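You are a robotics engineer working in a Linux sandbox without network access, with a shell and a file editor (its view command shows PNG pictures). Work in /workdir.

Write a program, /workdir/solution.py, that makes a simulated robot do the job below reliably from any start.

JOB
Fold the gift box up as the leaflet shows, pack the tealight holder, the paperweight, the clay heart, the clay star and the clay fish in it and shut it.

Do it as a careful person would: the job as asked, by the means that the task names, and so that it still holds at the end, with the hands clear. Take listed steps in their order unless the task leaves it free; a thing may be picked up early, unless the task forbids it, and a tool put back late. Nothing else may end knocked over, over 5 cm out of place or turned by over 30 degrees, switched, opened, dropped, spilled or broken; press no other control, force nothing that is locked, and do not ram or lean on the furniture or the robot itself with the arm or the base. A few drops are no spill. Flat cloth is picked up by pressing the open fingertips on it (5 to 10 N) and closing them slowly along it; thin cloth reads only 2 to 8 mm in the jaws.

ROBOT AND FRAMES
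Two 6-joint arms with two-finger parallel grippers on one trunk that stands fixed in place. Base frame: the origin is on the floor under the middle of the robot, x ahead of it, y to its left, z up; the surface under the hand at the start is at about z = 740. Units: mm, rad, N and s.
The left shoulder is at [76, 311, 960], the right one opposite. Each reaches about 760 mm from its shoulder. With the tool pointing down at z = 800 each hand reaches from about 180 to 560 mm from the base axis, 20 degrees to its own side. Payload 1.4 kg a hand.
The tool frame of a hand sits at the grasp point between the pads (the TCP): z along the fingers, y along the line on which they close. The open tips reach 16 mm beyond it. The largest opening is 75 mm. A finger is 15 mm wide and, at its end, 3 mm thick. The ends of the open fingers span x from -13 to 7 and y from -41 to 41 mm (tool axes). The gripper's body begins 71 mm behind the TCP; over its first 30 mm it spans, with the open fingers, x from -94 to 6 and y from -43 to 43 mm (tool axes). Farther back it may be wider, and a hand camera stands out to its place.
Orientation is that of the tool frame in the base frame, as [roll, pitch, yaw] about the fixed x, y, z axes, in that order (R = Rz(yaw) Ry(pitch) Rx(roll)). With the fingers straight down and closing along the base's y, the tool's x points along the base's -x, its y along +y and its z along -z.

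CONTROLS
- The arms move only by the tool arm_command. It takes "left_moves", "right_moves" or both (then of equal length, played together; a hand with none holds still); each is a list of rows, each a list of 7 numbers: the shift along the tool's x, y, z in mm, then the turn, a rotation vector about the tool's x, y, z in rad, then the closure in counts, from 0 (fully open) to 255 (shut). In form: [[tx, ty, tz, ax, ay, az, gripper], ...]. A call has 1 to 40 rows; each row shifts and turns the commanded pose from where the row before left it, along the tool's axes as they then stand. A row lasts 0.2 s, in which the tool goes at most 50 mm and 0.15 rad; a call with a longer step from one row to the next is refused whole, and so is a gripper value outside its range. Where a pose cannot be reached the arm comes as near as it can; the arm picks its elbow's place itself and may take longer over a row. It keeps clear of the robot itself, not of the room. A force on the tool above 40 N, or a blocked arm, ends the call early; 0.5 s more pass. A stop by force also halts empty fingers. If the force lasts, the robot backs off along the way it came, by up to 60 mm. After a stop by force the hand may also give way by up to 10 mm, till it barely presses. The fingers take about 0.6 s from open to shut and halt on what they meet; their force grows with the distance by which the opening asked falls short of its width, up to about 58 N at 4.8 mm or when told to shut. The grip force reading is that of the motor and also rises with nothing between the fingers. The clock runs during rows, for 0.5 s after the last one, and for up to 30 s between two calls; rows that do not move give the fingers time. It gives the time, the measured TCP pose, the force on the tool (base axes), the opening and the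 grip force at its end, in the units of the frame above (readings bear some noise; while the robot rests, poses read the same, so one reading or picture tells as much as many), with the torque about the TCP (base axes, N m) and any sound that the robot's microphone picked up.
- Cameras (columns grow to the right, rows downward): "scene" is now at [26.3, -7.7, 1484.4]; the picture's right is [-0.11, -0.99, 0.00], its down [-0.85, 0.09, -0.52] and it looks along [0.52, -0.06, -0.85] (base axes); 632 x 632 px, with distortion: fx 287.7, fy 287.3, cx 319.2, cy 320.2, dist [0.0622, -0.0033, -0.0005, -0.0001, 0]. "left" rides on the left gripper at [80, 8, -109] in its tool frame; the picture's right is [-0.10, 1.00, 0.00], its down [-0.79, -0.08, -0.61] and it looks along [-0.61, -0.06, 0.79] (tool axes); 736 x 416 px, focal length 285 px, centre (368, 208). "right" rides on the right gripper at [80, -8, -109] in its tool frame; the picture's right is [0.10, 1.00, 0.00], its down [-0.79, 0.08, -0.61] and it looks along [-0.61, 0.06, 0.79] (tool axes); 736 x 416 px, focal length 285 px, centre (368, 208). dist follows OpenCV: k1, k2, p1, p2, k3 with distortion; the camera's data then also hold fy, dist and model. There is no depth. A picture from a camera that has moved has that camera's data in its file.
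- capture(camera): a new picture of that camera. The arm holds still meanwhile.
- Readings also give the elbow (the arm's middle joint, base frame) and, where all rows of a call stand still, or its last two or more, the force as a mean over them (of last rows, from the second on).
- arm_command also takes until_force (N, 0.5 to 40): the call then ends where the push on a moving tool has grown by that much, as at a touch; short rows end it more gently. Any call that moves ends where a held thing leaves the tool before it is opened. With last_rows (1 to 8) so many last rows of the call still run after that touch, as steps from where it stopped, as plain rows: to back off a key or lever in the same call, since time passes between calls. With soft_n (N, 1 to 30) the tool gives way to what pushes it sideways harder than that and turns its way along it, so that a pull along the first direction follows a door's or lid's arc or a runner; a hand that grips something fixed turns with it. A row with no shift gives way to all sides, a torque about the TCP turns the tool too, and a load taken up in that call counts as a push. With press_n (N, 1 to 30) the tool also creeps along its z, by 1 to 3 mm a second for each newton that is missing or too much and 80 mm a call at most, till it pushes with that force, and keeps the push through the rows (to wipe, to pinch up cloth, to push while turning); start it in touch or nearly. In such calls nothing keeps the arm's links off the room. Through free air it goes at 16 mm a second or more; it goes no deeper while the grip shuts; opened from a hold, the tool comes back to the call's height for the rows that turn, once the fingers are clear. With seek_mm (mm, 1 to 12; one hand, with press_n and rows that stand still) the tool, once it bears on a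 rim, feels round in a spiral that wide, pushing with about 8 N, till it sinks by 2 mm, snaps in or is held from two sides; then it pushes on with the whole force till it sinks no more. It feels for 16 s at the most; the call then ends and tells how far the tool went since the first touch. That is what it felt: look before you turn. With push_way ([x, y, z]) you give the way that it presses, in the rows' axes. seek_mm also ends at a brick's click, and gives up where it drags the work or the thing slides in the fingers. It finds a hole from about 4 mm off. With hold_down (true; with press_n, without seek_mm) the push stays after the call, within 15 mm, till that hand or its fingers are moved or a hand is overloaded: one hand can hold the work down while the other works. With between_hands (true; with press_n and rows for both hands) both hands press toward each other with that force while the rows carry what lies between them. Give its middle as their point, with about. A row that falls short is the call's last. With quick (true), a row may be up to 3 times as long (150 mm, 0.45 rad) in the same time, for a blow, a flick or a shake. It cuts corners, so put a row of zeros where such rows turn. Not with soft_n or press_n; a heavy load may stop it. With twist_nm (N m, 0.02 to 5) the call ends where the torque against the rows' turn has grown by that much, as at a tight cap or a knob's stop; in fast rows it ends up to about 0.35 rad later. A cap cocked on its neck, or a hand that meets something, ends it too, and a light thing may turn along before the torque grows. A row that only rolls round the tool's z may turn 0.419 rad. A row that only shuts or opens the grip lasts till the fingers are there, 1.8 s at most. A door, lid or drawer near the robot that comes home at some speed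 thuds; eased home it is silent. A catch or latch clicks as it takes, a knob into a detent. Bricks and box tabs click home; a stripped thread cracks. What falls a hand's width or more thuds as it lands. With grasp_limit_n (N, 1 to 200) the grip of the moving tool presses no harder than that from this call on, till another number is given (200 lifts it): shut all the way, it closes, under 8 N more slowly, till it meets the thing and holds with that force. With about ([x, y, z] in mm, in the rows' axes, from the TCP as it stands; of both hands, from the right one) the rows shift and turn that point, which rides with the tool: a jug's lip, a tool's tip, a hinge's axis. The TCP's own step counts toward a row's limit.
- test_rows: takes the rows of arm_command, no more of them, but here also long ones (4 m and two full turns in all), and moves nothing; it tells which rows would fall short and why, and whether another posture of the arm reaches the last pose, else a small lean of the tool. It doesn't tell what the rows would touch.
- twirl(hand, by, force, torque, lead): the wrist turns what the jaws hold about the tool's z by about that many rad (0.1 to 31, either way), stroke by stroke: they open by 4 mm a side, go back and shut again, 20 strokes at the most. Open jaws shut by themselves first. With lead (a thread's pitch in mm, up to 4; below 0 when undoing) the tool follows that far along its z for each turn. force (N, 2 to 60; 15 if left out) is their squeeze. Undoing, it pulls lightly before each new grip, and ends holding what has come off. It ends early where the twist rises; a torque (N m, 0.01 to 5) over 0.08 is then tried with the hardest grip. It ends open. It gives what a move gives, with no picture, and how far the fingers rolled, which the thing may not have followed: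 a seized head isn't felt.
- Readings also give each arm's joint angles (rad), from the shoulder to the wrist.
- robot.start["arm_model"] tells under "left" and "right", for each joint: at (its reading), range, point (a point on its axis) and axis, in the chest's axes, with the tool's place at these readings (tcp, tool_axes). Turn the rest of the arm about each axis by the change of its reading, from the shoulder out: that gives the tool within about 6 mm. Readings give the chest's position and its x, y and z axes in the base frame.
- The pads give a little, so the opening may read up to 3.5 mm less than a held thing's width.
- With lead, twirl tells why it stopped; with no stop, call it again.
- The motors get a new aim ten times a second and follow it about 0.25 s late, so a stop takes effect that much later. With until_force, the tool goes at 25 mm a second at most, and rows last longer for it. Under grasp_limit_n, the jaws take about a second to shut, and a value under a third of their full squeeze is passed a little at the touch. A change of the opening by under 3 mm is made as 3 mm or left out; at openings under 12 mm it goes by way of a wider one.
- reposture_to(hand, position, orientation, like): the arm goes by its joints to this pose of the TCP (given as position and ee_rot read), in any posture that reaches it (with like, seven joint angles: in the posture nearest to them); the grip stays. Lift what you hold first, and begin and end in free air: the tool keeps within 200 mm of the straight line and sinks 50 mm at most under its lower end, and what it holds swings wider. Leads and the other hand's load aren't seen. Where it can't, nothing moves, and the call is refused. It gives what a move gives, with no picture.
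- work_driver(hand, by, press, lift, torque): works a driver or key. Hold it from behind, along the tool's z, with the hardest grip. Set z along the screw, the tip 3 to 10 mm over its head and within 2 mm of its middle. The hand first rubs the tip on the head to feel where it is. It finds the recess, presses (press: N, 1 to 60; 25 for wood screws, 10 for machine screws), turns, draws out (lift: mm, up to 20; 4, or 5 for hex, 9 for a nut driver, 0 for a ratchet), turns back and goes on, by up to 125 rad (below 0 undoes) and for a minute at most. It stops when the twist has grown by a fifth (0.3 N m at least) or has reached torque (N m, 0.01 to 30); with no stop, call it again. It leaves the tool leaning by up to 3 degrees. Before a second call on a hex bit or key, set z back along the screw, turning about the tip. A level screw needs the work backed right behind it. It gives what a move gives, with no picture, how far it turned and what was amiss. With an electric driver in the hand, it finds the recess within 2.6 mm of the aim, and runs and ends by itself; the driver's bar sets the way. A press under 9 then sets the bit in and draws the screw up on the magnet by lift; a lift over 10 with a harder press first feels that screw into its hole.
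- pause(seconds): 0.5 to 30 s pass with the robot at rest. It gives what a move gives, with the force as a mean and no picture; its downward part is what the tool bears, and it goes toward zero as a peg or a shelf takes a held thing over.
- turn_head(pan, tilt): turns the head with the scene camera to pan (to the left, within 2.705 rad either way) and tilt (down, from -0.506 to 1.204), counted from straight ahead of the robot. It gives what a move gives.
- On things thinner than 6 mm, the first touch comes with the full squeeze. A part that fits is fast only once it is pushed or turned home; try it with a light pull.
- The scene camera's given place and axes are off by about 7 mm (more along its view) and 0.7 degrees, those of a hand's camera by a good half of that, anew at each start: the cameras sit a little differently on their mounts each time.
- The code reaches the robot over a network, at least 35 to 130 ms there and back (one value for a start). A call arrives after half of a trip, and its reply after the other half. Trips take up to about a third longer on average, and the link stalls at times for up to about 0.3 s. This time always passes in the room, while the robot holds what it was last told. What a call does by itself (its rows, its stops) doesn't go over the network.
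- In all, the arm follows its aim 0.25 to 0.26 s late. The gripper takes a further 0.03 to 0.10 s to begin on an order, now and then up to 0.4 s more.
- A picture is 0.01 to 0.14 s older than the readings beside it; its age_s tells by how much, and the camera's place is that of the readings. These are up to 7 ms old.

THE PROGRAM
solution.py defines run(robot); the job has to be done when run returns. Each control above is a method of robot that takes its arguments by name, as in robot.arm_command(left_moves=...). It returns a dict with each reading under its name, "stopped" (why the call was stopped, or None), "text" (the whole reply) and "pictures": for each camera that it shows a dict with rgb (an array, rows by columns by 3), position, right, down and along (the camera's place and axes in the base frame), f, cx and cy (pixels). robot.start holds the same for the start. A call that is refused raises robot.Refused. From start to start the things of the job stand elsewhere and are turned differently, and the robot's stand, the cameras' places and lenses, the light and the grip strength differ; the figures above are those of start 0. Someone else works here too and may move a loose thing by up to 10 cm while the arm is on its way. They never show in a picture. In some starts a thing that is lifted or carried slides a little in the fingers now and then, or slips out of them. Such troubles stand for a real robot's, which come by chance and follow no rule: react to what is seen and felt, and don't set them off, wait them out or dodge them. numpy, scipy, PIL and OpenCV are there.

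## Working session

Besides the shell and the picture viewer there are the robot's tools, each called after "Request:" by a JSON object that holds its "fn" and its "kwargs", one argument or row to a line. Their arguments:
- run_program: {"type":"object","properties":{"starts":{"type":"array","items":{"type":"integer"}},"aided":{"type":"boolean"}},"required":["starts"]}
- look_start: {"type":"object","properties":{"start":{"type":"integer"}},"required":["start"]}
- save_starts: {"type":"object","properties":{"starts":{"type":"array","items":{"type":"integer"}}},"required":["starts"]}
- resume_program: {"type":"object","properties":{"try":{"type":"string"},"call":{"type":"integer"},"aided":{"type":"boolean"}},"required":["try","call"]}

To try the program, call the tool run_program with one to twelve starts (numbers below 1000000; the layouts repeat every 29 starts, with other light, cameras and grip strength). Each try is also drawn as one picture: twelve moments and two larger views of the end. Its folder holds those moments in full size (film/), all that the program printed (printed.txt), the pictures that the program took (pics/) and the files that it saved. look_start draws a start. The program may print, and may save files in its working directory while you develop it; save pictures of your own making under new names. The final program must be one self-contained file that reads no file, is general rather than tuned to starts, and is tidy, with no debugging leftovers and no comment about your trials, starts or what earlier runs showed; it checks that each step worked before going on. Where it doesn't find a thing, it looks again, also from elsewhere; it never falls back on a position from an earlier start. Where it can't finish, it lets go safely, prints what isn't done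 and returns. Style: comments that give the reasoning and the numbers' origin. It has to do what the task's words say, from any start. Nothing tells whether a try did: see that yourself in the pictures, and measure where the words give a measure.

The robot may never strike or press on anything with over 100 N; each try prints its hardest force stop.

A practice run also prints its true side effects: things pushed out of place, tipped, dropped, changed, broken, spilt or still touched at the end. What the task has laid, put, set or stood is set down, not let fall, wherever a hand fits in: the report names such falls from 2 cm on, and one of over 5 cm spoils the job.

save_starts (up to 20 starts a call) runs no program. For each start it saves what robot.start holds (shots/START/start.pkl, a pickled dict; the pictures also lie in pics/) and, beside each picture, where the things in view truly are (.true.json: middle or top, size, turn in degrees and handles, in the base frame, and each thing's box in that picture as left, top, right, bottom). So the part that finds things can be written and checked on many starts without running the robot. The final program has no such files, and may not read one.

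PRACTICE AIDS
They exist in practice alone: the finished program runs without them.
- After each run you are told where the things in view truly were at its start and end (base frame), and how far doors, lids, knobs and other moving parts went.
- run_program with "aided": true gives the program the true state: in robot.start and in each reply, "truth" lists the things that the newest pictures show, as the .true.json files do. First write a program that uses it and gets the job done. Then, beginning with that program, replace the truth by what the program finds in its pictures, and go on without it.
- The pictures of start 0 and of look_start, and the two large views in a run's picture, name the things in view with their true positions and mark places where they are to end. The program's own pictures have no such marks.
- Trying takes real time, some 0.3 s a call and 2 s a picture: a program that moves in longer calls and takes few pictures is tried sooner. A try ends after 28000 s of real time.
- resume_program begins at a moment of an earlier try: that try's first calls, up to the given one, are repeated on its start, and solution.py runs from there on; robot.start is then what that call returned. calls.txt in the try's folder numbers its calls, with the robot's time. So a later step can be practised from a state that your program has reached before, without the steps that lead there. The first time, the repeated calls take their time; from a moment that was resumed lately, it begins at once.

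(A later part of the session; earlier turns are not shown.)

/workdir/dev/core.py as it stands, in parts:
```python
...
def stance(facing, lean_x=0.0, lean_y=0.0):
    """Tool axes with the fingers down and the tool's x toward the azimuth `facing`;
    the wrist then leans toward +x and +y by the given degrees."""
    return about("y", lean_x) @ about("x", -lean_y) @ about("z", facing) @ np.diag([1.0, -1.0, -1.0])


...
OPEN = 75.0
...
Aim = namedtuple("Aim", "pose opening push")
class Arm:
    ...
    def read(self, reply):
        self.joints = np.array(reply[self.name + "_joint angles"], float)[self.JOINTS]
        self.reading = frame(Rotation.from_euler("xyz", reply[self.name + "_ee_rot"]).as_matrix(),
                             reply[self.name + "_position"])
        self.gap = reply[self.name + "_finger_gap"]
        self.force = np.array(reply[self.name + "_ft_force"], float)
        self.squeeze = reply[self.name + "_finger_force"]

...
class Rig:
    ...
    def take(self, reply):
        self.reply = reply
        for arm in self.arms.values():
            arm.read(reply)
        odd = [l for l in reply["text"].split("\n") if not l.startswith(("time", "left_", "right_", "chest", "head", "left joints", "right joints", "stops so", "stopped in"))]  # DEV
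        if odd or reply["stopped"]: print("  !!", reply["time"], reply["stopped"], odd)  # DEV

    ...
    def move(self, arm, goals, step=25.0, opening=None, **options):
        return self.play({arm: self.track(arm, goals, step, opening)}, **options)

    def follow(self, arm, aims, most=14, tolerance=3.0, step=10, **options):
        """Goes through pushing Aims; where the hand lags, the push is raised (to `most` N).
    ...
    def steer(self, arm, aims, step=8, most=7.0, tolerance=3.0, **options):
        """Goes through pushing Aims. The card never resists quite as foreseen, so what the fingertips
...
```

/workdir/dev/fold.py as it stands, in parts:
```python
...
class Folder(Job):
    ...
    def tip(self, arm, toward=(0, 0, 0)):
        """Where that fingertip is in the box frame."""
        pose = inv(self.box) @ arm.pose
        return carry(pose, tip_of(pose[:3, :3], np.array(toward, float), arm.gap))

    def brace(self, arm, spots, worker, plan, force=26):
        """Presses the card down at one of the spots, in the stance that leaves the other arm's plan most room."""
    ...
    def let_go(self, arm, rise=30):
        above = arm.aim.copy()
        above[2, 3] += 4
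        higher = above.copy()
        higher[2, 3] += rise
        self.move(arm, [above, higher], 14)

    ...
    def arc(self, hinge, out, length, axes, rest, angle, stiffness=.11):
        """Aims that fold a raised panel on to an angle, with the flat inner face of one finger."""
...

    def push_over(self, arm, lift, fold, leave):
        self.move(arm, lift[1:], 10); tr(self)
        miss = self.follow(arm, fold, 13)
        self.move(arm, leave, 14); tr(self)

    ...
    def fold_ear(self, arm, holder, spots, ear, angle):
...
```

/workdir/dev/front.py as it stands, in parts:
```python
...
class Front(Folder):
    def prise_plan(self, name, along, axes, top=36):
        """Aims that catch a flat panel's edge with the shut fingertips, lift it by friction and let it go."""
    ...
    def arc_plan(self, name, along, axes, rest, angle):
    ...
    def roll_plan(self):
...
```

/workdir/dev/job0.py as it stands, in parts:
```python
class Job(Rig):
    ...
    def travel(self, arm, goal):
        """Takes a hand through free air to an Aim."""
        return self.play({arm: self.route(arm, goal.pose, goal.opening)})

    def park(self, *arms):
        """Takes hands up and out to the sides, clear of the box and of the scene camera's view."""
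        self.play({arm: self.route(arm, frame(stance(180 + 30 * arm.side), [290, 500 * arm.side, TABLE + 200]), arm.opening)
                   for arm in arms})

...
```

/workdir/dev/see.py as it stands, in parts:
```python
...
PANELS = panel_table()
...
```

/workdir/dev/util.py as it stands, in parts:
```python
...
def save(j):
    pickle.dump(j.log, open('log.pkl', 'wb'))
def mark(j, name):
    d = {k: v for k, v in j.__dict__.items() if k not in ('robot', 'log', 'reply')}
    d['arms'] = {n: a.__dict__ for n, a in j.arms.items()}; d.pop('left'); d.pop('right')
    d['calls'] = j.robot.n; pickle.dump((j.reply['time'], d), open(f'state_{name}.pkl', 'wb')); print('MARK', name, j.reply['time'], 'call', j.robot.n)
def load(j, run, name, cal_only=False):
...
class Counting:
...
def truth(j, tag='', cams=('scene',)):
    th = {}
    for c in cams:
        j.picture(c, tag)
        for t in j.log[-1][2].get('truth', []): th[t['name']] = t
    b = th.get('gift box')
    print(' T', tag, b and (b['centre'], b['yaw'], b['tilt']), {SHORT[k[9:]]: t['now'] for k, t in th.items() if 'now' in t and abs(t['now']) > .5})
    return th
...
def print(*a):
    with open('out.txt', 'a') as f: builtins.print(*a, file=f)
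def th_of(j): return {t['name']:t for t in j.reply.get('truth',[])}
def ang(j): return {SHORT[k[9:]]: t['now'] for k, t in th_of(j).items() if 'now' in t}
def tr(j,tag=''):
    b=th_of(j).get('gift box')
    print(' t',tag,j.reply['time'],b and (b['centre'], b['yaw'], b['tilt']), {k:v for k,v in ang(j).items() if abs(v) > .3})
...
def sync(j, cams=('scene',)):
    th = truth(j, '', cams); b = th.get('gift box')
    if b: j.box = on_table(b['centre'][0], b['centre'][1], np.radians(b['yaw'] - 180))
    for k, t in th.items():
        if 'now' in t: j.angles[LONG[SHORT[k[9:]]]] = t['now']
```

```bash
cd /workdir && dev/o | cut -c1-420
```

```text
13:13
 T  ([412.0, 99.0, 741.0], -178.0, 0) {}
60 (90, 0, 22) left hand would fall short: row 3 (row 3: the arm would meet the robot's body; short by 126.0 mm and 0.0 rad; no clear posture reaches the last pose from here)
60 (90, -20, 22) left hand would fall short: row 3 (row 3: the arm would meet the robot's body; short by 156.0 mm and 0.0 rad; no clear posture reaches the last pose from here)
60 (180, 0, 20) left hand would fall short: row 3 (row 3: the arm would meet the robot's body; short by 156.0 mm and 0.0 rad; no clear posture reaches the last pose from here)
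60 (90, 0, 0) left hand would fall short: row 3 (row 3: the arm would meet the robot's body; short by 126.0 mm and 0.0 rad; no clear posture reaches the last pose from here)
60 (135, -15, 20) left hand would fall short: row 3 (row 3: the arm would meet the robot's body; short by 158.0 mm and 0.0 rad; no clear posture reaches the last pose from here)
160 (90, 0, 22) left hand would fall short: row 3 (row 3: the arm would meet the robot's body; short by 126.0 mm and 0.0 rad; no clear posture reaches the last pose from here)
160 (90, -20, 22) left hand would fall short: row 3 (row 3: the arm would meet the robot's body; short by 156.0 mm and 0.0 rad; no clear posture reaches the last pose from here)
160 (180, 0, 20) left hand would fall short: row 3 (row 3: the arm would meet the robot's body; short by 157.0 mm and 0.0 rad; no clear posture reaches the last pose from here)
160 (90, 0, 0) left hand would fall short: row 3 (row 3: the arm would meet the robot's body; short by 126.0 mm and 0.0 rad; no clear posture reaches the last pose from here)
160 (135, -15, 20) left hand would fall short: row 3 (row 3: the arm would meet the robot's body; short by 158.0 mm and 0.0 rad; no clear posture reaches the last pose from here)
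brace 38 (60, -40) (60, -15, 33, array([  65.,   57., 2997.,  170.,   44.]))
 t lift 119.8 ([418.0, 99.0, 741.0], -180.0, 0) {'fs': 0.5}
 t rest 121.4 ([418.0, 99.0, 741.0], -180.0, 0) {'fs': 0.5}
   s [-148.1   14.    11.1] miss [-43.   17.1 -19.6] F [ 6.  -0.   1.8] 0.0 32.7 ns=0.0 
   s [-148.1   14.    11.1] miss [-27.5   9.6 -12.7] F [2.9 1.  3.1] 0.0 32.4 ns=0.0 
   s [-142.    14.    23.3] miss [-18.8   3.9  -7.9] F [2.4 0.8 1.5] 0.0 32.7 ns=0.0 
   s [-132.9   14.    31.6] miss [-8.3  1.5 -2.7] F [1.  0.4 1.2] 0.0 32.1 ns=0.0 
   s [-121.5   14.    36.4] miss [-5.7  3.  -4.7] F [0.2 0.4 1.8] 0.0 33.1 ns=0.0 
   s [-108.4   14.    39.1] miss [-3.5  0.4 -2. ] F [0.2 0.3 0.6] 0.0 32.3 ns=0.0 
   s [-96.6  14.   39.7] miss [-9.7  0.8 -2.3] F [ 1.7  0.1 -0.9] 0.0 32.7 ns=0.0 
   s [-87.2  14.   37.7] miss [-4.1 -2.1 -0.5] F [ 1.4  0.1 -1.7] 0.0 32.4 ns=0.0 
   s [-78.7  14.   33.2] miss [ 4.6 -4.6  3.7] F [ 0.7 -0.1 -2.9] 0.0 32.5 ns=0.0 
   s [-71.6  14.   26.6] miss [12.1 -6.4  7.8] F [-0.1 -0.5 -3.5] 0.0 32.3 ns=0.0 
   s [-71.6  14.   26.6] miss [ 4.6 -1.2  5. ] F [ 0.7 -0.6 -2.6] 0.0 32.3 ns=0.0 
   s [-71.6  14.   26.6] miss [-1.1 -0.3  1.9] F [ 0.9 -0.2 -1.6] 0.0 32.8 ns=0.0 
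 t fold 136.6 ([418.0, 99.0, 741.0], -180.0, 0) {'fs': 0.5}
 t left 144.9 ([418.0, 98.0, 741.0], -180.0, 0) {'fs': 0.5}
 T  ([418.0, 99.0, 741.0], -180.0, 0) {}
MARK near 147.3 call 71
  !! 149.6 None ['left hand out of reach, approached as far as the arm can: row 8 (row 8: the arm would meet the other arm; short by 9.0 mm and 0.0 rad)']
brace 39 (-60, -40) (60, -18, 20, array([  51.,   88., 2997.,  187.,   43.]))
  !! 150.6 None ['right hand out of reach, approached as far as the arm can: row 1 (row 1: the arm would meet the other arm; short by 6.0 mm and 0.0 rad)']
  !! 151.4 None ['right hand out of reach, approached as far as the arm can: row 1 (row 1: the arm would meet the other arm; short by 9.0 mm and 0.017 rad)']
    ~~~~~~~~~^^^^^^^^^^^^^^^^^^^^^^^^^^^^^^^^^^^^^^^^^^^^^^^^^^^^^^^^^^^^^^^^^^^^^^^^^^^^^^^^^
  File "solution.py", line 289, in move
    return self.play({arm: self.track(arm, goals, step, opening)}, **options)
           ~~~~~~~~~^^^^^^^^^^^^^^^^^^^^^^^^^^^^^^^^^^^^^^^^^^^^^^^^^^^^^^^^^
  File "solution.py", line 265, in play
    if self.fails > 2: save(self); raise Trouble("DEV abort")  # DEV
                                   ^^^^^^^^^^^^^^^^^^^^^^^^^^
<run_path>.Trouble: DEV abort
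```

```bash
cd /workdir
cat dev/e8.py dev/e9.py dev/e10.py; cat runs/025_start18/out.txt 2>/dev/null | cut -c1-200 | head -70 || head -70 runs/025_start18/printed.txt
```

```text
def run(robot):
    j=Job(Counting(robot));L,R=j.left,j.right;load(j,'007','cal',True);j.robot.n=92
    j.box[:2,3]=(415,99);y=0
    def P(lean,x,z=CARD,F=None,gap=75,w=None):
        return at(j,stance(90,lean,0),(x,y,z),(0,(gap if w is None else w)/2,TIP_Z),F=F,gap=gap)
    def pr(t): print(t,L.gap,j.reply['left_finger_force'],ang(j).get('ns'),carry(inv(j.box)@L.pose,[(0,L.gap/2,TIP_Z),(0,-L.gap/2,TIP_Z)])[:,::2].ravel(),L.force,th_of(j)['gift box']['centre'])
    x=-89;j.move(L,[P(30,x,50,gap=62),P(0,x,30,gap=62)],30);truth(j,'',('left',))
    F=(0,0,-22)
    for cyc in range(4):
        j.box[:2,3]=th_of(j)['gift box']['centre'][:2]
        g=51*np.cos(np.radians(ang(j)['ns']))+15
        j.move(L,[P(-2,x,10,gap=g),P(-2,x,gap=g),P(-2,x,F=F,gap=g)],10);pr('down')
        while L.gap<g+2 and g>3:
            gs=[max(g-3.3*i,0) for i in (1,2,3)];g=gs[-1]
            j.play({L:[P(-2,x,F=F,gap=k) for k in gs]},grasp_limit_n=10);pr('shut')
        if L.gap<8: break
        w=L.gap
        for a in (10,20,30,38):
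            j.move(L,P(a,x,F=F,gap=0,w=w),8);pr(a)
        j.move(L,[P(a,x,gap=0,w=w),P(a,x,10,gap=w+15),P(0,x,15,gap=w+15)],20);pr('rel')
    x=-95
    for a in (0,15,30,40):
        j.move(L,P(a,x,F=(0,0,-10),gap=0,w=3),8);pr(a)
        j.play({L:[P(a,x,F=(0,0,-10),gap=0,w=3)]*3},grasp_limit_n=30);pr(a);truth(j,'',('left',))
        j.move(L,[P(a,x,5,gap=0,w=3),P(a,x,5,gap=50),P(a-30,x,5,gap=50)],15);pr('rel')
        j.move(L,[P(0,x+2,gap=50)]);j.play({L:[P(0,x+2,F=(0,0,-10),gap=k) for k in np.arange(46,-1,-4)]},grasp_limit_n=10);pr('grip')
    mark(j,'ns');save(j)
def run(robot):
    j=Job(Counting(robot));L,R=j.left,j.right;load(j,'017','ns');truth(j,'',('left',));rebox(j)
    H=stance(200,0,-28);hp=(TIP_FRONT,0,TIP_Z);hx=(0,-60)
    p=(0,-37.5,TIP_Z);y=55;A=stance(90,-5,25)
    j.move(L,[at(j,stance(90),(-96,0,8),gap=40),at(j,stance(90),(-96,0,70),gap=75),at(j,A,(-130,y,70),p),at(j,A,(-130,y,25),p)],20)
    j.move(R,j.swing(R,at(j,H,(*hx,70),hp),830),40,opening=0)
    j.move(R,[at(j,H,(*hx,10),hp),at(j,H,(*hx,2),hp),at(j,H,(*hx,0),hp,F=(0,0,-22))],10);show(j,R,'hold',hp)
    def arc(a,r=38,f=0):
        c,s=np.cos(np.radians(a)),np.sin(np.radians(a))
        return at(j,A,(-96.5-r*c-1.4*s,y,1.4+r*s-1.4*c),p,F=(f*s,0,f*c))
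    truth(j,'',('left','right'))
    for a in (70,90,105,120,135,150,165):
        j.move(L,arc(a,f=max(0,min((a-66)*.11,(a*.4+7)*.11))),10);tr(j,a);show(j,L,'',p)
    truth(j,'',('left','right'))
    j.move(L,[arc(a,f=max(0,a-90)*.08) for a in (150,130,110,90,70)],10);tr(j,'back')
    truth(j,'',('left','right'))
    mark(j,'ns');save(j)
def run(robot):
    j=Job(Counting(robot));L,R=j.left,j.right;load(j,'007','cal')
    # right camera looks along +y at the left hand
    best=None
    for fac in range(90,300,15):
      for ly in (-40,-50,-60,-70):
        for lx in (-20,0,20):
          A=stance(fac,lx,ly);d=A@R.mount[:3,2];cam=np.array([400,-130,980.])
          P=frame(A,cam-A@R.mount[:3,3])
          sc=d@[0,1,0]
          if R.room(P)>.1 and (best is None or sc>best[0]): best=(sc,P,fac,lx,ly)
    print(best[0],best[2:]);j.move(R,j.swing(R,best[1],880),40)
    for fac,g in ((90,75),(135,75),(180,75),(180,0),(225,0)):
        j.move(L,j.swing(L,frame(stance(fac),[400,200,870]),860),40,opening=g);j.picture('right');j.picture('scene')
    save(j)
 T  ([409.0, 99.0, 741.0], -178.0, 0) {'ns': 10.0, 'fs': 8.2}
brace 36 (np.float64(60.0), -20) (60, 0, 28, array([ 51.,  50., 188.,  74.,  41.]))
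 T  ([409.0, 99.0, 741.0], -178.0, 0) {'ns': 10.0, 'fs': 8.2}
 t  211.7 ([410.0, 99.0, 741.0], -178.0, 0) {'ns': 29.9, 'fs': 8.2}
   f [-100.2   19.5   52.8] miss [ 2.5 -3.1  1.6] F 5.9 gap 65.5 3.0 {'ns': 39.8, 'fs': 8.2} [411.0, 100.0, 741.0]
   f [-96.5  19.5  57.6] miss [ 3.4 -3.8  1. ] F 6.4 gap 51.4 3.6 {'ns': 53.0, 'fs': 8.2} [412.0, 100.0, 741.0]
   f [-96.5  19.5  57.6] miss [-18.3  -1.3  -7.8] F 7.4 gap 46.5 2.2 {'ns': 86.2, 'fs': 8.2} [412.0, 100.0, 741.0]
   f [-90.7  19.5  59.7] miss [-11.2  -1.   -4.8] F 5.5 gap 38.5 2.1 {'ns': 89.4, 'fs': 8.2} [412.0, 100.0, 741.0]
   f [-79.5  19.5  59.1] miss [-1.4 -0.6 -3.7] F 3.6 gap 33.1 1.5 {'ns': 93.6, 'fs': 8.2} [412.0, 100.0, 741.0]
   f [-70.2  19.5  57.2] miss [-3.1 -0.2 -3.9] F 4.2 gap 33.1 2.0 {'ns': 108.9, 'fs': 8.2} [412.0, 100.0, 741.0]
   f [-61.6  19.5  53.1] miss [-4.9  0.2 -3.4] F 4.8 gap 33.1 1.4 {'ns': 124.1, 'fs': 8.2} [412.0, 100.0, 741.0]
   f [-52.   19.5  44.5] miss [-2.1  0.7 -5.1] F 5.6 gap 33.1 0.8 {'ns': 136.7, 'fs': 8.2} [412.0, 100.0, 741.0]
 t  221.7 ([412.0, 100.0, 741.0], -179.0, 0) {'fs': 8.2, 'ns': 69.0, 'nfe': -0.9, 'nbe': -0.9}
 T  ([412.0, 100.0, 741.0], -179.0, 0) {'ns': 69.0, 'fs': 8.2, 'nfe': -0.9, 'nbe': -0.9}
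nearest 50.692913238283026
brace 32 (np.float64(-60.0), -40) (-60, 0, 28, array([48., 77., 67., 46., 41.]))
 T  ([412.0, 100.0, 741.0], -179.0, 0) {'fs': 8.2, 'ns': 69.0, 'nbe': -0.9, 'nfe': -0.9}
 t  246.3 ([409.0, 101.0, 741.0], -178.0, 0) {'fs': 31.3, 'ns': 69.0, 'nbe': -0.9, 'nfe': -0.9}
   f [98.5 19.5 50.3] miss [-1.2 -2.2 -0.8] F 5.9 gap 62.8 2.9 {'fs': 42.4, 'ns': 68.9} [408.0, 102.0, 741.0]
   f [94.9 19.5 55.7] miss [ 1.1 -1.6 -2.8] F 6.4 gap 55.5 2.6 {'fs': 56.6, 'ns': 68.9} [408.0, 102.0, 741.0]
   f [89.1 19.5 58.4] miss [16.7 -0.7 -4. ] F 6.9 gap 40.4 1.8 {'fs': 94.0, 'ns': 68.9} [408.0, 102.0, 741.0]
   f [77.9 19.5 57.8] miss [10.4 -1.2 -3.5] F 5.0 gap 34.9 1.2 {'fs': 103.5, 'ns': 68.8} [407.0, 102.0, 741.0]
   f [68.6 19.5 55.9] miss [ 1.3 -1.5 -3.5] F 3.1 gap 34.9 0.7 {'fs': 102.8, 'ns': 68.8} [407.0, 102.0, 741.0]
   f [60.  19.5 51.8] miss [-3.  -0.7 -3. ] F 3.7 gap 34.9 1.2 {'fs': 110.1, 'ns': 68.8} [407.0, 102.0, 741.0]
   f [60.  19.5 51.8] miss [ 5.2 -0.5  0.9] F 5.0 gap 34.9 1.2 {'fs': 124.4, 'ns': 68.8} [407.0, 102.0, 741.0]
   f [50.4 19.5 43.2] miss [ 1.4 -0.6 -2.8] F 4.4 gap 34.9 0.4 {'fs': 135.0, 'ns': 68.8} [407.0, 102.0, 741.0]
 t  256.0 ([407.0, 102.0, 741.0], -177.0, 0) {'fs': 68.5, 'ns': 68.8, 'nbe': -0.9, 'fbe': -1.4, 'nfe': -0.9}
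 T  ([408.0, 102.0, 741.0], -177.0, 0) {'fs': 68.5, 'ns': 68.8, 'nbe': -0.9, 'fbe': -1.3, 'nfe': -0.9}
nearest 48.57293386190388
 T  ([408.0, 102.0, 741.0], -177.0, 0) {'nfe': -0.9, 'ffe': -1.4, 'ns': 68.8}
MARK sides 269.0 call 113
brace 36 (40, -50) (30, -18, 20, array([ 41.,  41., 115., 168.,  42.]))
 T  ([408.0, 102.0, 741.0], -177.0, 0) {'nfe': -0.9, 'fbe': -1.3, 'fs': 68.5, 'ns': 68.8, 'nbe': -0.9}
   f [-109.7  128.7   40.2] miss [-1.7  0.8 -1.8] F 1.5 gap 25.9 0.1 {'nfe': 11.2, 'ns': 95.6} [408.0, 102.0, 741.0]
   f [-98.7 127.7  40.2] miss [12.5 -0.2 -1.9] F 2.2 gap 48.4 0.0 {'nfe': 13.5, 'ns': 103.9} [408.0, 102.0, 742.0]
   f [-98.7 127.7  40.2] miss [ 6.9 -0.6 -2.2] F 4.7 gap 48.4 0.1 {'nfe': 13.6, 'ns': 107.1} [410.0, 102.0, 743.0]
   f [-98.7 127.7  40.2] miss [-7.8 -0.2 -2.3] F 6.7 gap 48.4 0.0 {'nfe': 13.8, 'ns': 110.0} [419.0, 100.0, 743.0]
   f [-92.2 105.7  40.2] miss [ 6.2 -2.9 -1.7] F 5.1 gap 61.0 0.1 {'nfe': 11.0, 'ns': 108.5} [423.0, 99.0, 742.0]
   f [-90.7  83.7  40.2] miss [13.1  8.7 -1.4] F 5.4 gap 63.9 0.0 {'nfe': 1.4, 'ns': 107.7} [423.0, 99.0, 741.0]
   f [-90.7  63.7  40.2] miss [15.6  0.7 -0.2] F 2.9 gap 63.9 0.0 {'ns': 104.7, 'nfe': 1.4} [423.0, 99.0, 741.0]
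   f [-90.7  41.7  40.2] miss [16.9 -7.3  2.3] F 1.9 gap 63.9 0.0 {'ns': 105.5, 'nfe': 1.4} [423.0, 99.0, 741.0]
   f [-90.7  41.7  40.2] miss [17.4  0.1  1.1] F 4.1 gap 63.9 0.0 {'ns': 105.9, 'nfe': 1.4} [423.0, 99.0, 741.0]
 t  297.4 ([423.0, 99.0, 741.0], 177.0, 0) {'ns': 102.3, 'fbe': -1.3, 'fs': 68.4, 'nfe': 1.4, 'nbe': -0.9}
34.6 0.0
 t  299.0 ([424.0, 99.0, 741.0], 177.0, 0) {'ns': 69.8, 'fbe': -1.3, 'fs': 68.3, 'nfe': 1.3, 'nbe': -0.9}
 T  ([423.0, 101.0, 741.0], 177.0, 0) {'ns': 68.9, 'fs': 68.3, 'fbe': -1.3, 'nfe': 1.3, 'nbe': -0.9}
nearest 42.46770121282533
brace 34 (-40, -50) (-30, 18, 20, array([ 41.,  60., 110., 111.,  43.]))
 T  ([423.0, 101.0, 741.0], 177.0, 0) {'ffe': -1.3, 'nbe': -0.9, 'ns': 68.9, 'fs': 68.3, 'fbe': -1.3, 'iw': 1.2}
   f [109.9 128.7  40.2] miss [-0.   1.  -2.4] F 1.5 gap 26.8 0.2 {'ffe': 10.6, 'fs': 93.8} [423.0, 101.0, 741.0]
   f [ 98.9 127.7  40.2] miss [-11.3   1.8  -3.2] F 2.2 gap 48.4 0.0 {'ffe': 15.5, 'fs': 102.6} [423.0, 101.0, 742.0]
   f [ 98.9 127.7  40.2] miss [-5.4  2.3 -3.2] F 4.7 gap 48.4 0.0 {'ffe': 15.6, 'fs': 103.7} [420.0, 100.0, 742.0]
   f [ 92.4 105.7  40.2] miss [-14.   -1.   -7.2] F 5.2 gap 61.0 0.1 {'ffe': 15.2, 'fs': 105.0} [416.0, 98.0, 742.0]
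   f [ 92.4 105.7  40.2] miss [-14.1   2.5  -7.8] F 7.0 gap 61.0 0.0 {'ffe': 15.2, 'fs': 106.1} [416.0, 98.0, 743.0]
   f [90.9 83.7 40.2] miss [-20.9  23.5 -15.2] F 7.0 gap 64.6 0.0 {'ffe': 12.5, 'fs': 106.2} [416.0, 94.0, 742.0]
   f [90.9 63.7 40.2] miss [-21.9  10.3 -14.6] F 4.5 gap 64.6 0.1 {'ffe': 12.2, 'fs': 105.8} [416.0, 94.0, 742.0]
   f [90.9 41.7 40.2] miss [-22.7  -6.5 -12.6] F 1.0 gap 64.6 0.0 {'fs': 105.8, 'ffe': 11.8} [416.0, 94.0, 742.0]
   f [90.9 41.7 40.2] miss [-22.3   3.  -12.3] F 2.9 gap 64.6 0.1 {'fs': 106.4, 'ffe': 11.6} [416.0, 94.0, 742.0]
 t  334.9 ([416.0, 94.0, 742.0], 177.0, 0) {'fs': 104.2, 'bw': 0.4, 'ffe': 11.2, 'nbe': -0.9, 'ns': 68.8, 'fbe': -1.2, 'fw': -1.3, 'top': 0.8}
48.1 0.1
 t  336.5 ([416.0, 94.0, 741.0], 178.0, 0) {'fs': 68.7, 'ffe': 3.9, 'nbe': -0.9, 'ns': 68.8, 'fbe': -1.2, 'top': 0.4}
 T  ([416.0, 94.0, 741.0], 178.0, 0) {'fs': 68.6, 'ffe': 3.8, 'ns': 68.8, 'nbe': -0.9, 'fbe': -1.2, 'iw': 1.3}
nearest 41.1544824100594
 T  ([416.0, 94.0, 741.0], 178.0, 0) {'iw': 1.3, 'nfe': 1.2, 'ffe': 3.8, 'ns': 68.8}
MARK fe 351.7 call 153
```

```bash
cd /workdir && ls runs/025_start18 runs/024_start18; for r in 023 024 025 026 028; do echo "--- $r"; sed -n '/^def run/,$p' runs/${r}_start18/solution.py; done; cat runs/023_start18/out.txt | cut -c1-200 | head -40
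```

```text
runs/024_start18:
calls.txt
film
film.png
log.pkl
out.txt
pics
printed.txt
solution.py

runs/025_start18:
calls.txt
film
film.png
log.pkl
out.txt
pics
printed.txt
solution.py
state_fe.pkl
state_sides.pkl
--- 023
def run(robot):
    j=Folder(Counting(robot));L,R=j.left,j.right;load(j,'007','cal');sync(j)
    for name,ly in (('far side',10),('near side',0)):
        P=PANELS[name];j.pinch(L,P.hinge+[0,25,0],P.out,51,stance(90,0,ly));sync(j,('left',))
    mark(j,'pinched')
    for name,lx in (('near side',-10),('far side',5)):
        P=PANELS[name];plan=j.arc(P.hinge+[0,50,0],P.out,51,stance(90,lx,22),j.angles[name],143)
        j.travel(L,plan[0]);j.nearest=999
        j.brace(R,[(-P.out[0]*x,-60) for x in (0,25,50)],L,plan);sync(j,('left',))
        j.push_over(L,plan,P.out);j.let_go(R);sync(j,('left',));print('nearest',j.nearest);j.park(R)
    j.park(L);sync(j);mark(j,'sides')
    save(j)
--- 024
def run(robot):
    j=Folder(Counting(robot));L,R=j.left,j.right;load(j,'023','pinched');sync(j,('left',));j.loud=('ns','fs')
    for name,lx in (('near side',-10),('far side',5)):
        P=PANELS[name];plan=j.arc(P.hinge+[0,20,0],P.out,51,stance(90,lx,22),j.angles[name],143)
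        j.travel(L,plan[0][0]);j.nearest=999
        j.brace(R,[(-P.out[0]*x,y) for x in (40,60) for y in (-20,-40)],L,sum(plan,[]));sync(j,('left',))
        j.push_over(L,*plan);j.let_go(R);sync(j,('left',));print('nearest',j.nearest);j.park(R)
    j.park(L);sync(j);mark(j,'sides')
    save(j)
--- 025
def run(robot):
    j=Folder(Counting(robot));L,R=j.left,j.right;load(j,'023','pinched');sync(j,('left',));j.loud=('ns','fs')
    for name,lx in (('near side',-10),('far side',5)):
        P=PANELS[name];plan=j.arc(P.hinge+[0,20,0],P.out,51,stance(90,lx,22),j.angles[name],143)
        j.travel(L,plan[0][0]);j.nearest=999
        j.brace(R,[(-P.out[0]*x,y) for x in (40,60) for y in (-20,-40)],L,sum(plan,[]));sync(j,('left',))
        j.push_over(L,*plan);j.let_go(R);sync(j,('left',));j.park(R);print('nearest',j.nearest)
    j.park(L);sync(j);mark(j,'sides')
    for sx,name in ((-1,'near'),(1,'far')):
        j.loud=(name[0]+'s',name[0]+'fe')
        plan=j.ear_path(sx,1,stance(90,0,25),j.angles[name+' side'],148)
        j.travel(L,plan[0][0]);j.nearest=999
        j.brace(R,[(x,-50) for x in (-40,0,40)],L,sum(plan,[]),20);sync(j,('left',))
        j.fold_ear(L,*plan);j.let_go(R);sync(j,('left',));j.park(R);print('nearest',j.nearest)
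    j.park(L);sync(j);mark(j,'fe')
    save(j)
--- 026
def run(robot):
    j=Folder(Counting(robot));L,R=j.left,j.right;load(j,'025','sides');sync(j,('scene',));j.angles['far side']=69
    for ear,fac,lean,a0 in (('near front ear',270,0,25),('far front ear',90,22,0)):
        E=lambda a,o,r=0,s=82: j.ear_aim(ear,fac,lean,a,o,r,s)
        plan=[E(a0,44,45),E(a0,44)]+[E(a,0) for a in range(a0,151,10)]
        print([round(L.room(a.pose),2) for a in plan])
        j.travel(L,plan[0]);j.nearest=999
        j.brace(R,[(x,-200) for x in (-30,0)],L,plan,22);sync(j,('left',))
        j.move(L,plan[1],12);j.grip(L,0,grasp_limit_n=30);tr(j,'grip');print(L.gap)
        if fac==270:
            j.move(L,[E(a,0) for a in (40,55,70,80,90)],10);tr(j,90);truth(j,'90',('left',))
            for t in (0,5,10,30):
                if t: j.take(robot.pause(seconds=t));j.robot.n+=1
                tr(j,'held')
                j.move(L,[E(70,20),E(45,50)],12);tr(j,f'rel{t}')
                j.move(L,[E(50,0),E(50,0),E(70,0),E(90,0)],12)
            j.move(L,[E(a,0) for a in (105,120,135,148)],10)
        else: j.move(L,[E(a,0) for a in range(10,151,10)],10)
        tr(j,150);truth(j,'150',('left',));print(L.gap,L.force)
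        j.take(robot.pause(seconds=5));j.robot.n+=1
        j.move(L,[E(a,0) for a in (135,120,105,90)]+[E(85,30),E(85,30),E(85,30,45)],12);tr(j,'end')
        j.let_go(R);sync(j,('left',));j.park(R);print('nearest',j.nearest)
    j.park(L);sync(j);mark(j,'fe')
    save(j)
--- 028
def run(robot):
    j=Folder(Counting(robot));L,R=j.left,j.right;load(j,'026','fe');sync(j,('scene',));j.angles['far side']=69
    j.fold_ear(L,R,[(0,-200)],'near front ear',146);sync(j,('left',));j.park(L)
    j.drag(on_table(385,50,np.radians(-3)),{L:(0,112),R:(0,-220)});sync(j);mark(j,'drag')
    for ear in ('far back ear','near back ear'):
        j.nearest=999;j.fold_ear(R,L,[(0,112)],ear,156);sync(j,('right',));print(j.nearest)
    j.park(R);sync(j);mark(j,'ears')
    save(j)
 T  ([412.0, 99.0, 741.0], -178.0, 0) {}
pinch 6.0 12.5 [92.9 26.6 -2.6] [149.8  26.4  -5.3] [ 2.3 -1.9 24.3]
3.799999999999997 8.2 [ 4.2 -1.6 16.5]
 t  120.1 ([414.0, 99.0, 741.0], -178.0, 0) {'fs': 26.1}
 t rest 124.1 ([414.0, 99.0, 741.0], -178.0, 0) {'fs': 6.6}
pinch 4.899999999999999 12.7 [94.7 24.7 -1.5] [150.6  24.5  -3.8] [ 0.3 -1.1 23.7]
-3.799999999999997 14.0 [ 3.9 -2.5 15.6]
 t  143.1 ([411.0, 99.0, 741.0], -178.0, 0) {'fs': 28.9}
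 t rest 147.1 ([410.0, 99.0, 741.0], -178.0, 0) {'fs': 8.1}
 T  ([410.0, 99.0, 741.0], -178.0, 0) {'fs': 8.1}
pinch 5.399999999999999 12.3 [-95.9  24.8  -0.3] [-152.3   24.8   -2.2] [-0.6 -1.6 23.9]
3.799999999999997 11.7 [-1.7 -1.2 23.5]
 t  172.0 ([409.0, 99.0, 741.0], -178.0, 0) {'ns': 25.7, 'fs': 8.1}
 t rest 176.0 ([409.0, 99.0, 741.0], -178.0, 0) {'ns': 6.5, 'fs': 8.1}
pinch 4.0 12.9 [-97.1  25.1  -0.1] [-152.    25.1   -2.1] [-0.5 -3.  23. ]
2.3999999999999986 11.8 [-1.8 -1.  23.4]
 t  189.6 ([409.0, 99.0, 741.0], -178.0, 0) {'ns': 32.2, 'fs': 8.2}
 t rest 193.7 ([409.0, 99.0, 741.0], -178.0, 0) {'ns': 10.0, 'fs': 8.2}
 T  ([409.0, 99.0, 741.0], -178.0, 0) {'ns': 10.0, 'fs': 8.2}
MARK pinched 195.5 call 76
brace 37 (np.float64(50.0), -60) (30, -18, 20, array([ 57.,  57., 238., 169.,  42.]))
 T  ([409.0, 99.0, 741.0], -178.0, 0) {'ns': 10.0, 'fs': 8.2}
 t  212.3 ([409.0, 99.0, 741.0], -178.0, 0) {'ns': 9.2, 'fs': 8.2}
[-145.2   51.8    2.2] [-146.9   50.     1.3] [-7.6  3.4  1.4]
 t  213.5 ([411.0, 101.0, 741.0], -179.0, 0) {'ns': 25.4, 'fs': 8.2}
[-138.5   56.1   16.8] [-139.3   50.    18.9] [ 1.6 -1.9 -3.6]
 t  215.1 ([414.0, 102.0, 741.0], 179.0, 0) {'ns': 10.7, 'fs': 8.2}
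[-90.8  41.7  45.3] [-124.4   50.    33.6] [-2.9  1.6 -0.2]
 t  216.4 ([414.0, 102.0, 741.0], 179.0, 0) {'ns': 10.7, 'fs': 8.2}
[-68.1  42.9  51.8] [-94.8  50.   40.3] [ 1.8 -1.  -0.9]
 t  217.8 ([414.0, 102.0, 741.0], 179.0, 0) {'ns': 10.7, 'fs': 8.2}
[-53.   54.   25.4] [-66.   50.   25.6] [-0.9  0.2  2.4]
 t  220.2 ([414.0, 102.0, 741.0], 179.0, 0) {'ns': 10.7, 'fs': 8.2}
[-111.9   51.2   77.2] [-110.5   50.    77.3] [-0.2  0.8 -1.3]
 T  ([414.0, 102.0, 741.0], 179.0, 0) {'ns': 10.7, 'fs': 8.2}
nearest 58.90892586605558
brace 37 (np.float64(-50.0), -60) (-60, 18, 20, array([ 45.,  84., 226.,  54.,  44.]))
 T  ([414.0, 102.0, 741.0], 179.0, 0) {'fs': 8.2, 'ns': 10.7}
 t  245.7 ([414.0, 102.0, 741.0], 179.0, 0) {'fs': 11.0, 'ns': 10.7}
[145.7  48.9   2.2] [147.1  50.    1.4] [-3.7  1.8  1.8]
```

```bash
cd /workdir && cat runs/026_start18/out.txt | cut -c1-170 | head -30; sed -n '/def pinch/,/def arc/p' runs/023_start18/solution.py
```

```text
 T  ([408.0, 102.0, 741.0], -177.0, 0) {'nfe': -0.9, 'ffe': -1.4, 'ns': 68.8}
[np.float64(0.62), np.float64(0.54), np.float64(0.54), np.float64(0.59), np.float64(0.65), np.float64(0.71), np.float64(0.75), np.float64(0.8), np.float64(0.83), np.float
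brace 38 (0, -200) (60, -18, 20, array([ 95., 122., 252., 146.,  43.]))
 T  ([408.0, 102.0, 741.0], -177.0, 0) {'nfe': -0.9, 'ns': 68.8}
 t grip 285.9 ([408.0, 102.0, 741.0], -177.0, 0) {'nfe': -1.5, 'ns': 67.1}
0.0
 t 90 289.1 ([408.0, 102.0, 741.0], -177.0, 0) {'nfe': -1.5, 'ns': 67.1}
 T 90 ([408.0, 102.0, 741.0], -177.0, 0) {'nfe': -1.5, 'ns': 67.1}
 t held 289.1 ([408.0, 102.0, 741.0], -177.0, 0) {'nfe': -1.5, 'ns': 67.1}
 t rel0 291.2 ([408.0, 102.0, 742.0], -177.0, 0) {'nfe': -1.5, 'ns': 67.1}
 t held 299.0 ([408.0, 102.0, 742.0], -177.0, 0) {'nfe': -1.5, 'ns': 67.1}
 t rel5 301.0 ([408.0, 102.0, 742.0], -177.0, 0) {'nfe': -1.5, 'ns': 67.1}
 t held 313.8 ([408.0, 102.0, 742.0], -177.0, 0) {'nfe': -1.5, 'ns': 67.1}
 t rel10 315.8 ([408.0, 102.0, 742.0], -177.0, 0) {'nfe': -1.5, 'ns': 67.1}
 t held 348.6 ([408.0, 102.0, 741.0], -177.0, 0) {'nfe': -1.4, 'ns': 67.1}
 t rel30 350.6 ([408.0, 102.0, 741.0], -177.0, 0) {'nfe': -1.4, 'ns': 67.1}
 t 150 355.8 ([408.0, 102.0, 742.0], -177.0, 0) {'ns': 67.1, 'nfe': -1.4}
 T 150 ([408.0, 102.0, 741.0], -177.0, 0) {'ns': 67.1, 'nfe': -1.4}
0.0 [ 1.4 -2.8  0.4]
 t end 365.5 ([408.0, 102.0, 742.0], -177.0, 0) {'nfe': -1.4, 'ns': 67.1}
 T  ([408.0, 102.0, 742.0], -177.0, 0) {'nfe': -1.4, 'ns': 67.1}
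nearest 95.84245675915153
[np.float64(0.5), np.float64(0.63), np.float64(0.63), np.float64(0.75), np.float64(0.86), np.float64(0.95), np.float64(1.03), np.float64(1.08), np.float64(1.12), np.float
brace 38 (0, -200) (60, -18, 20, array([ 58.,  95., 255., 146.,  43.]))
 T  ([408.0, 102.0, 741.0], -177.0, 0) {'ffe': -1.3, 'fs': 68.4}
 t grip 392.4 ([408.0, 102.0, 742.0], -177.0, 0) {'bw': -0.4, 'fs': 82.1}
2.2
 t 150 399.0 ([408.0, 102.0, 743.0], -177.0, 1) {'ffe': 150.6, 'fs': 82.4, 'bw': 1.0}
 T 150 ([408.0, 102.0, 743.0], -177.0, 1) {'ffe': 150.6, 'fs': 82.4, 'bw': 1.0}
2.2 [-2.8  4.   0.4]
    def pinch(self, arm, hinge, out, length, axes, inset=5, top=22):
        """Lifts a flat panel's edge: one finger stands by the crease, the other nips the edge, and the hand tips."""
        spindle, anchor = np.cross(out, UP), hinge * [1, 1, 0] - inset * out + CARD * UP

        def aim(tilt, opening, press=0, rise=0, closing=None):
            return self.put(turn(np.radians(tilt) * spindle) @ axes, anchor + rise * UP, opening, -out, -press * UP, closing)

        nip = length + inset
        wide, level = nip + 8, -3
        self.travel(arm, aim(level, wide, rise=10))
        good = 0
        for _ in range(5):
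            self.move(arm, [aim(level, wide), aim(level, wide, 26)], 9)
            self.play({arm: [aim(level, max(g, nip), 26, closing=g) for g in (nip + 4, nip, nip - 4, *[nip - 14] * 4)]}, grasp_limit_n=14)
            held = arm.gap
            print("pinch", held - length, arm.squeeze, self.tip(arm, -out), self.tip(arm, out), arm.force)  # DEV
            self.play({arm: [aim(tilt, nip, 26, closing=nip - 14) for tilt in np.arange(level, top, 1.5)]})
            print(arm.gap - length, arm.squeeze, arm.force); tr(self)  # DEV
            good += arm.squeeze > 3
            self.play({arm: [aim(top, wide, 24)] * 2 + [aim(tilt, wide, 20) for tilt in np.linspace(top, level, 6)]})
            self.move(arm, [aim(level, wide), aim(level, wide, rise=5)], 12); tr(self, "rest")
            if good == 2:
                break
        self.let_go(arm)

    def arc(self, hinge, out, length, axes, rest, angle, stiffness=.085):
```

```bash
cd /workdir && python3 - <<'EOF'
s=open('dev/fold.py').read()
s=s.replace('''    def push_over(self, arm, lift, fold, leave):
        self.move(arm, lift[1:], 10); tr(self)
        miss = self.follow(arm, fold, 13)
''','''    def push_over(self, arm, lift, fold, leave, dwell=5):
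        self.move(arm, lift[1:], 10); tr(self)
        miss = self.follow(arm, fold, 13)
        self.move(arm, fold[-1]._replace(push=fold[-1].push * 11 / np.linalg.norm(fold[-1].push[:3])), 5); tr(self)
        self.take(self.robot.pause(seconds=dwell)); tr(self)
''')
open('dev/fold.py','w').write(s)
EOF
cat > dev/e15.py <<'EOF'
def run(robot):
    j=Front(Counting(robot));L,R=j.left,j.right;load(j,'023','pinched');j.robot.n=76;sync(j,('left',));j.loud=('ns','fs')
    for name,lx,dw in (('near side',-10,5),('far side',5,28)):
        P=PANELS[name];plan=j.arc(P.hinge+[0,20,0],P.out,51,stance(90,lx,22),j.angles[name],143)
        j.travel(L,plan[0][0]);j.nearest=999
        j.brace(R,[(-P.out[0]*x,y) for x in (40,60) for y in (-20,-40)],L,sum(plan,[]));sync(j,('left',))
        j.push_over(L,*plan,dw);j.let_go(R);sync(j,('left',));j.park(R);print('nearest',j.nearest)
    j.park(L);sync(j);mark(j,'sides')
    j.take(j.robot.pause(seconds=30));sync(j)
    save(j)
EOF
dev/mk.sh core.py see.py job0.py fold.py front.py util.py e15.py
```

```text
(no output)
```

Request:
{"fn": "resume_program", "kwargs": {
  "try": "runs/023_start18",
  "call": 76,
  "aided": true
}}

```text
start 18: the program ran to its end; ended at 337 s after 41 calls; force stops 0; side effects: none; picture: runs/041_start18/film.png
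truly, at the start (base frame, mm): gift box middle [412.0, 99.0, 741.0], turned -178.0 degrees; tealight holder middle [312.0, -414.0, 749.0], turned 127.0 degrees; gift box inside top [412.0, 97.0, 743.0], turned -178.0 degrees; paperweight middle [535.0, -299.0, 749.0], turned -63.0 degrees; clay heart middle [388.0, 496.0, 748.0], turned 177.0 degrees; clay star middle [292.0, 346.0, 748.0], turned -171.0 degrees; clay fish middle [554.0, 331.0, 748.0], turned 111.0 degrees; gift box right lid wing middle [307.0, -127.0, 741.0], turned to 0.0 degrees (shut 90.0, open 0.0); gift box right back ear middle [294.0, -17.0, 741.0], turned to 0.0 degrees (shut 90.0, open 0.0); gift box lid middle [419.0, -121.0, 741.0], turned to 0.0 degrees (shut 90.0, open 0.0); gift box back wall middle [416.0, -14.0, 741.0], turned to -0.0 degrees (shut 90.0, open 0.0); gift box lid flap middle [422.0, -223.0, 741.0], turned to 0.0 degrees (shut 90.0, open 0.0); gift box right side middle [290.0, 95.0, 741.0], turned to 0.0 degrees (shut 90.0, open 0.0); gift box left lid wing middle [531.0, -120.0, 741.0], turned to 0.0 degrees (shut 90.0, open 0.0); gift box left back ear middle [538.0, -9.0, 741.0], turned to 0.0 degrees (shut 90.0, open 0.0); gift box left side middle [534.0, 102.0, 741.0], turned to 0.0 degrees (shut 90.0, open 0.0)
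truly, at the end (base frame, mm): gift box middle [405.0, 102.0, 741.0], turned -177.0 degrees; tealight holder middle [312.0, -414.0, 749.0], turned 127.0 degrees; gift box inside top [406.0, 100.0, 743.0], turned -177.0 degrees; paperweight middle [535.0, -299.0, 749.0], turned -63.0 degrees; clay heart middle [388.0, 496.0, 748.0], turned 177.0 degrees; clay star middle [292.0, 346.0, 748.0], turned -171.0 degrees; clay fish middle [554.0, 331.0, 748.0], turned 111.0 degrees; gift box inner wall middle [396.0, 271.0, 742.0], turned to -0.0 degrees (shut 90.0, open 0.0); gift box right front ear middle [299.0, 209.0, 767.0], turned to -2.7 degrees (shut 90.0, open 0.0); gift box wall top middle [398.0, 243.0, 742.0], turned to -0.0 degrees (shut 90.0, open 0.0); gift box front wall middle [400.0, 214.0, 742.0], turned to 0.1 degrees (shut 90.0, open 0.0); gift box lid flap middle [423.0, -219.0, 741.0], turned to 0.0 degrees (shut 90.0, open 0.0); gift box left front ear middle [504.0, 219.0, 767.0], turned to -13.0 degrees (shut 90.0, open 0.0); gift box right lid wing middle [306.0, -126.0, 742.0], turned to 0.0 degrees (shut 90.0, open 0.0); gift box right side middle [306.0, 97.0, 767.0], turned to 82.9 degrees (shut 90.0, open 0.0)
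truly, parts that move: gift box right lid wing turns from 90 (shut) to 0 (open) degrees: 0 at the start, 0 to 0 on the way, 0 at the end; gift box right back ear turns from 90 (shut) to 0 (open) degrees: 0 at the start, -15.6 to 0.1 on the way, -2.5 at the end; gift box lid turns from 90 (shut) to 0 (open) degrees: 0 at the start, -0.2 to 0 on the way, -0.1 at the end; gift box back wall turns from 90 (shut) to 0 (open) degrees: -0 at the start, -0 to 0.2 on the way, 0.1 at the end; gift box lid flap turns from 90 (shut) to 0 (open) degrees: 0 at the start, 0 to 0 on the way, 0 at the end; gift box right side turns from 90 (shut) to 0 (open) degrees: 0 at the start, 0 to 141.9 on the way, 82.9 at the end; gift box left lid wing turns from 90 (shut) to 0 (open) degrees: 0 at the start, 0 to 0 on the way, 0 at the end; gift box left back ear turns from 90 (shut) to 0 (open) degrees: 0 at the start, -27.9 to 0 on the way, -12.9 at the end
```

```bash
cd /workdir && dev/o | cut -c1-200
```

```text
13:18
 T  ([409.0, 99.0, 741.0], -178.0, 0) {'ns': 10.0, 'fs': 8.2}
brace 37 (np.float64(60.0), -20) (60, 0, 25, array([ 47.,  44., 188.,  56.,  41.]))
 T  ([409.0, 99.0, 741.0], -178.0, 0) {'ns': 10.0, 'fs': 8.2}
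 t  211.8 ([410.0, 100.0, 741.0], -178.0, 0) {'ns': 30.5, 'fs': 8.2}
   f [-100.2   19.5   52.8] miss [ 2.4 -2.6  1.2] F 5.9 gap 63.1 3.6 {'ns': 41.9, 'fs': 8.2} [411.0, 100.0, 741.0]
   f [-96.5  19.5  57.6] miss [ 1.1 -2.  -0.1] F 6.4 gap 46.5 2.7 {'ns': 61.7, 'fs': 8.2} [411.0, 100.0, 741.0]
   f [-90.7  19.5  59.7] miss [-10.9  -1.5  -4.3] F 6.9 gap 36.1 2.3 {'ns': 91.9, 'fs': 8.2} [411.0, 100.0, 741.0]
   f [-79.5  19.5  59.1] miss [-5.5 -0.9 -3.5] F 5.0 gap 33.4 1.4 {'ns': 101.1, 'fs': 8.2} [411.0, 100.0, 741.0]
   f [-70.2  19.5  57.2] miss [-2.4 -0.1 -3.7] F 4.1 gap 33.4 1.5 {'ns': 110.0, 'fs': 8.2} [411.0, 100.0, 741.0]
   f [-61.6  19.5  53.1] miss [-3.5  0.1 -2.9] F 4.7 gap 33.4 1.4 {'ns': 124.6, 'fs': 8.2} [411.0, 100.0, 741.0]
   f [-52.   19.5  44.5] miss [-1.6  0.4 -4.8] F 5.5 gap 33.4 1.3 {'ns': 137.2, 'fs': 8.2} [411.0, 100.0, 741.0]
 t  221.2 ([411.0, 100.0, 741.0], -179.0, 0) {'ns': 141.7, 'fs': 8.2, 'nfe': -14.3, 'nbe': -14.3}
 t  226.8 ([411.0, 100.0, 741.0], -179.0, 0) {'ns': 141.9, 'fs': 8.2, 'nfe': -15.7, 'nbe': -15.6}
 t  229.0 ([411.0, 100.0, 741.0], -179.0, 0) {'fs': 8.2, 'ns': 83.1, 'nfe': -2.7, 'nbe': -2.5}
 T  ([411.0, 100.0, 741.0], -179.0, 0) {'ns': 83.1, 'fs': 8.2, 'nfe': -2.7, 'nbe': -2.5}
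nearest 45.69403044324116
brace 32 (np.float64(-40.0), -40) (-60, 0, 35, array([50., 89., 75., 50., 41.]))
 T  ([411.0, 100.0, 741.0], -179.0, 0) {'fs': 8.2, 'ns': 83.1, 'nbe': -2.5, 'nfe': -2.7}
 t  253.8 ([408.0, 101.0, 741.0], -178.0, 0) {'fs': 30.2, 'ns': 83.0, 'nbe': -2.5, 'nfe': -2.7}
   f [98.5 19.5 50.3] miss [-0.5 -1.3 -0.5] F 5.9 gap 62.5 2.6 {'fs': 43.1, 'ns': 83.0} [406.0, 101.0, 741.0]
   f [94.9 19.5 55.7] miss [ 3.1 -1.1 -3.6] F 6.4 gap 52.8 3.2 {'fs': 60.3, 'ns': 83.0} [406.0, 101.0, 741.0]
   f [89.1 19.5 58.4] miss [ 6.9 -0.7 -4. ] F 5.8 gap 42.4 1.7 {'fs': 78.7, 'ns': 83.0} [406.0, 101.0, 741.0]
   f [77.9 19.5 57.8] miss [ 0.6 -0.9 -3.1] F 4.2 gap 34.6 1.4 {'fs': 87.8, 'ns': 83.0} [406.0, 101.0, 741.0]
   f [68.6 19.5 55.9] miss [ 4.1 -0.7 -3.6] F 4.9 gap 34.6 1.3 {'fs': 106.7, 'ns': 83.0} [406.0, 101.0, 741.0]
   f [60.  19.5 51.8] miss [12.6 -0.4  1.6] F 5.5 gap 34.5 1.4 {'fs': 134.9, 'ns': 83.0} [406.0, 101.0, 741.0]
   f [50.4 19.5 43.2] miss [ 3.9 -0.8 -4.9] F 3.8 gap 34.4 0.1 {'fs': 135.5, 'ns': 83.0} [406.0, 101.0, 741.0]
 t  262.0 ([406.0, 101.0, 741.0], -177.0, 0) {'fs': 141.9, 'ns': 83.0, 'nbe': -2.5, 'fbe': -14.2, 'nfe': -2.7}
 t  290.6 ([405.0, 101.0, 741.0], -177.0, 0) {'fs': 146.6, 'ns': 82.9, 'nbe': -2.5, 'fbe': -27.9, 'nfe': -2.7}
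 t  292.8 ([405.0, 101.0, 741.0], -177.0, 0) {'fs': 87.4, 'ns': 82.9, 'nbe': -2.5, 'fbe': -12.9, 'nfe': -2.7}
 T  ([405.0, 102.0, 741.0], -177.0, 0) {'fs': 87.4, 'ns': 82.9, 'nbe': -2.5, 'fbe': -12.9, 'nfe': -2.7}
nearest 53.375114438375476
 T  ([405.0, 102.0, 741.0], -177.0, 0) {'nfe': -2.7, 'ffe': -13.0, 'ns': 82.9}
MARK sides 306.0 call 115
 T  ([405.0, 102.0, 741.0], -177.0, 0) {'nfe': -2.7, 'ffe': -13.0, 'ns': 82.9}
```

```bash
cd /workdir
cat > dev/e16.py <<'EOF'
def run(robot):
    j=Front(Counting(robot));L,R=j.left,j.right;load(j,'041','sides');sync(j);j.angles.update({'far side':87.4,'near side':83,'far front ear':-13})
    for ear in ('near front ear','far front ear'):
        j.fold_ear(L,R,[(0,-200)],ear,146);sync(j,('left',))
    mark(j,'ears');j.loud=('fw','top','iw')
    def s(tag): print(tag,j.tip(L,(0,1,0)),L.gap,L.squeeze,{k:v for k,v in ang(j).items() if k in j.loud},th_of(j).get('gift box',{}).get('centre'))
    catch,lift,leave=j.prise_plan('inner',0,stance(180,0,2),58)
    under,fold,back=j.arc_plan('inner',0,stance(180,0,26),10,155)
    j.travel(L,catch[0]);j.nearest=999;j.brace(R,[(x,y) for x in(-15,0,15) for y in (106,)],L,catch+lift+fold,20)
    j.move(L,catch,8);s('catch');j.move(L,lift,3);s('lift');j.move(L,leave,10);s('rest')
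    assert ang(j)['top']>5
    mark(j,'prised');j.move(L,under,9);s('under')
    j.loud=();j.steer(L,fold);j.loud=('fw','top','iw');truth(j,'folded',('left',));j.take(j.robot.pause(seconds=4))
    j.move(L,back,14);sync(j,('left',));print(j.nearest);assert j.angles['top']>20;j.let_go(R)
    under,rise,roll=j.roll_plan()
    j.travel(L,under[0]);j.brace(R,[(0,-45),(-30,-45)],L,under+rise+roll);sync(j,('left','right'));mark(j,'creased');j.loud+=('ffe','nfe','fs','ns')
    under,rise,roll=j.roll_plan()
    j.move(L,under,10);s('under')
    j.steer(L,rise,most=3.5);truth(j,'risen',('left','right'));mark(j,'risen')
    j.steer(L,roll,5,most=3.5,grasp_limit_n=40);truth(j,'rolled',('left','right'));mark(j,'rolled')
    j.move(L,[Aim(L.aim,0,L.push)]*5,5);s('shut')
    j.move(L,[Aim(L.aim,30,np.zeros(6))]*3,5);s('open')
    j.let_go(L,60);sync(j,('left','right'))
    save(j)
EOF
dev/mk.sh core.py see.py job0.py fold.py front.py util.py e16.py
```

```text
(no output)
```

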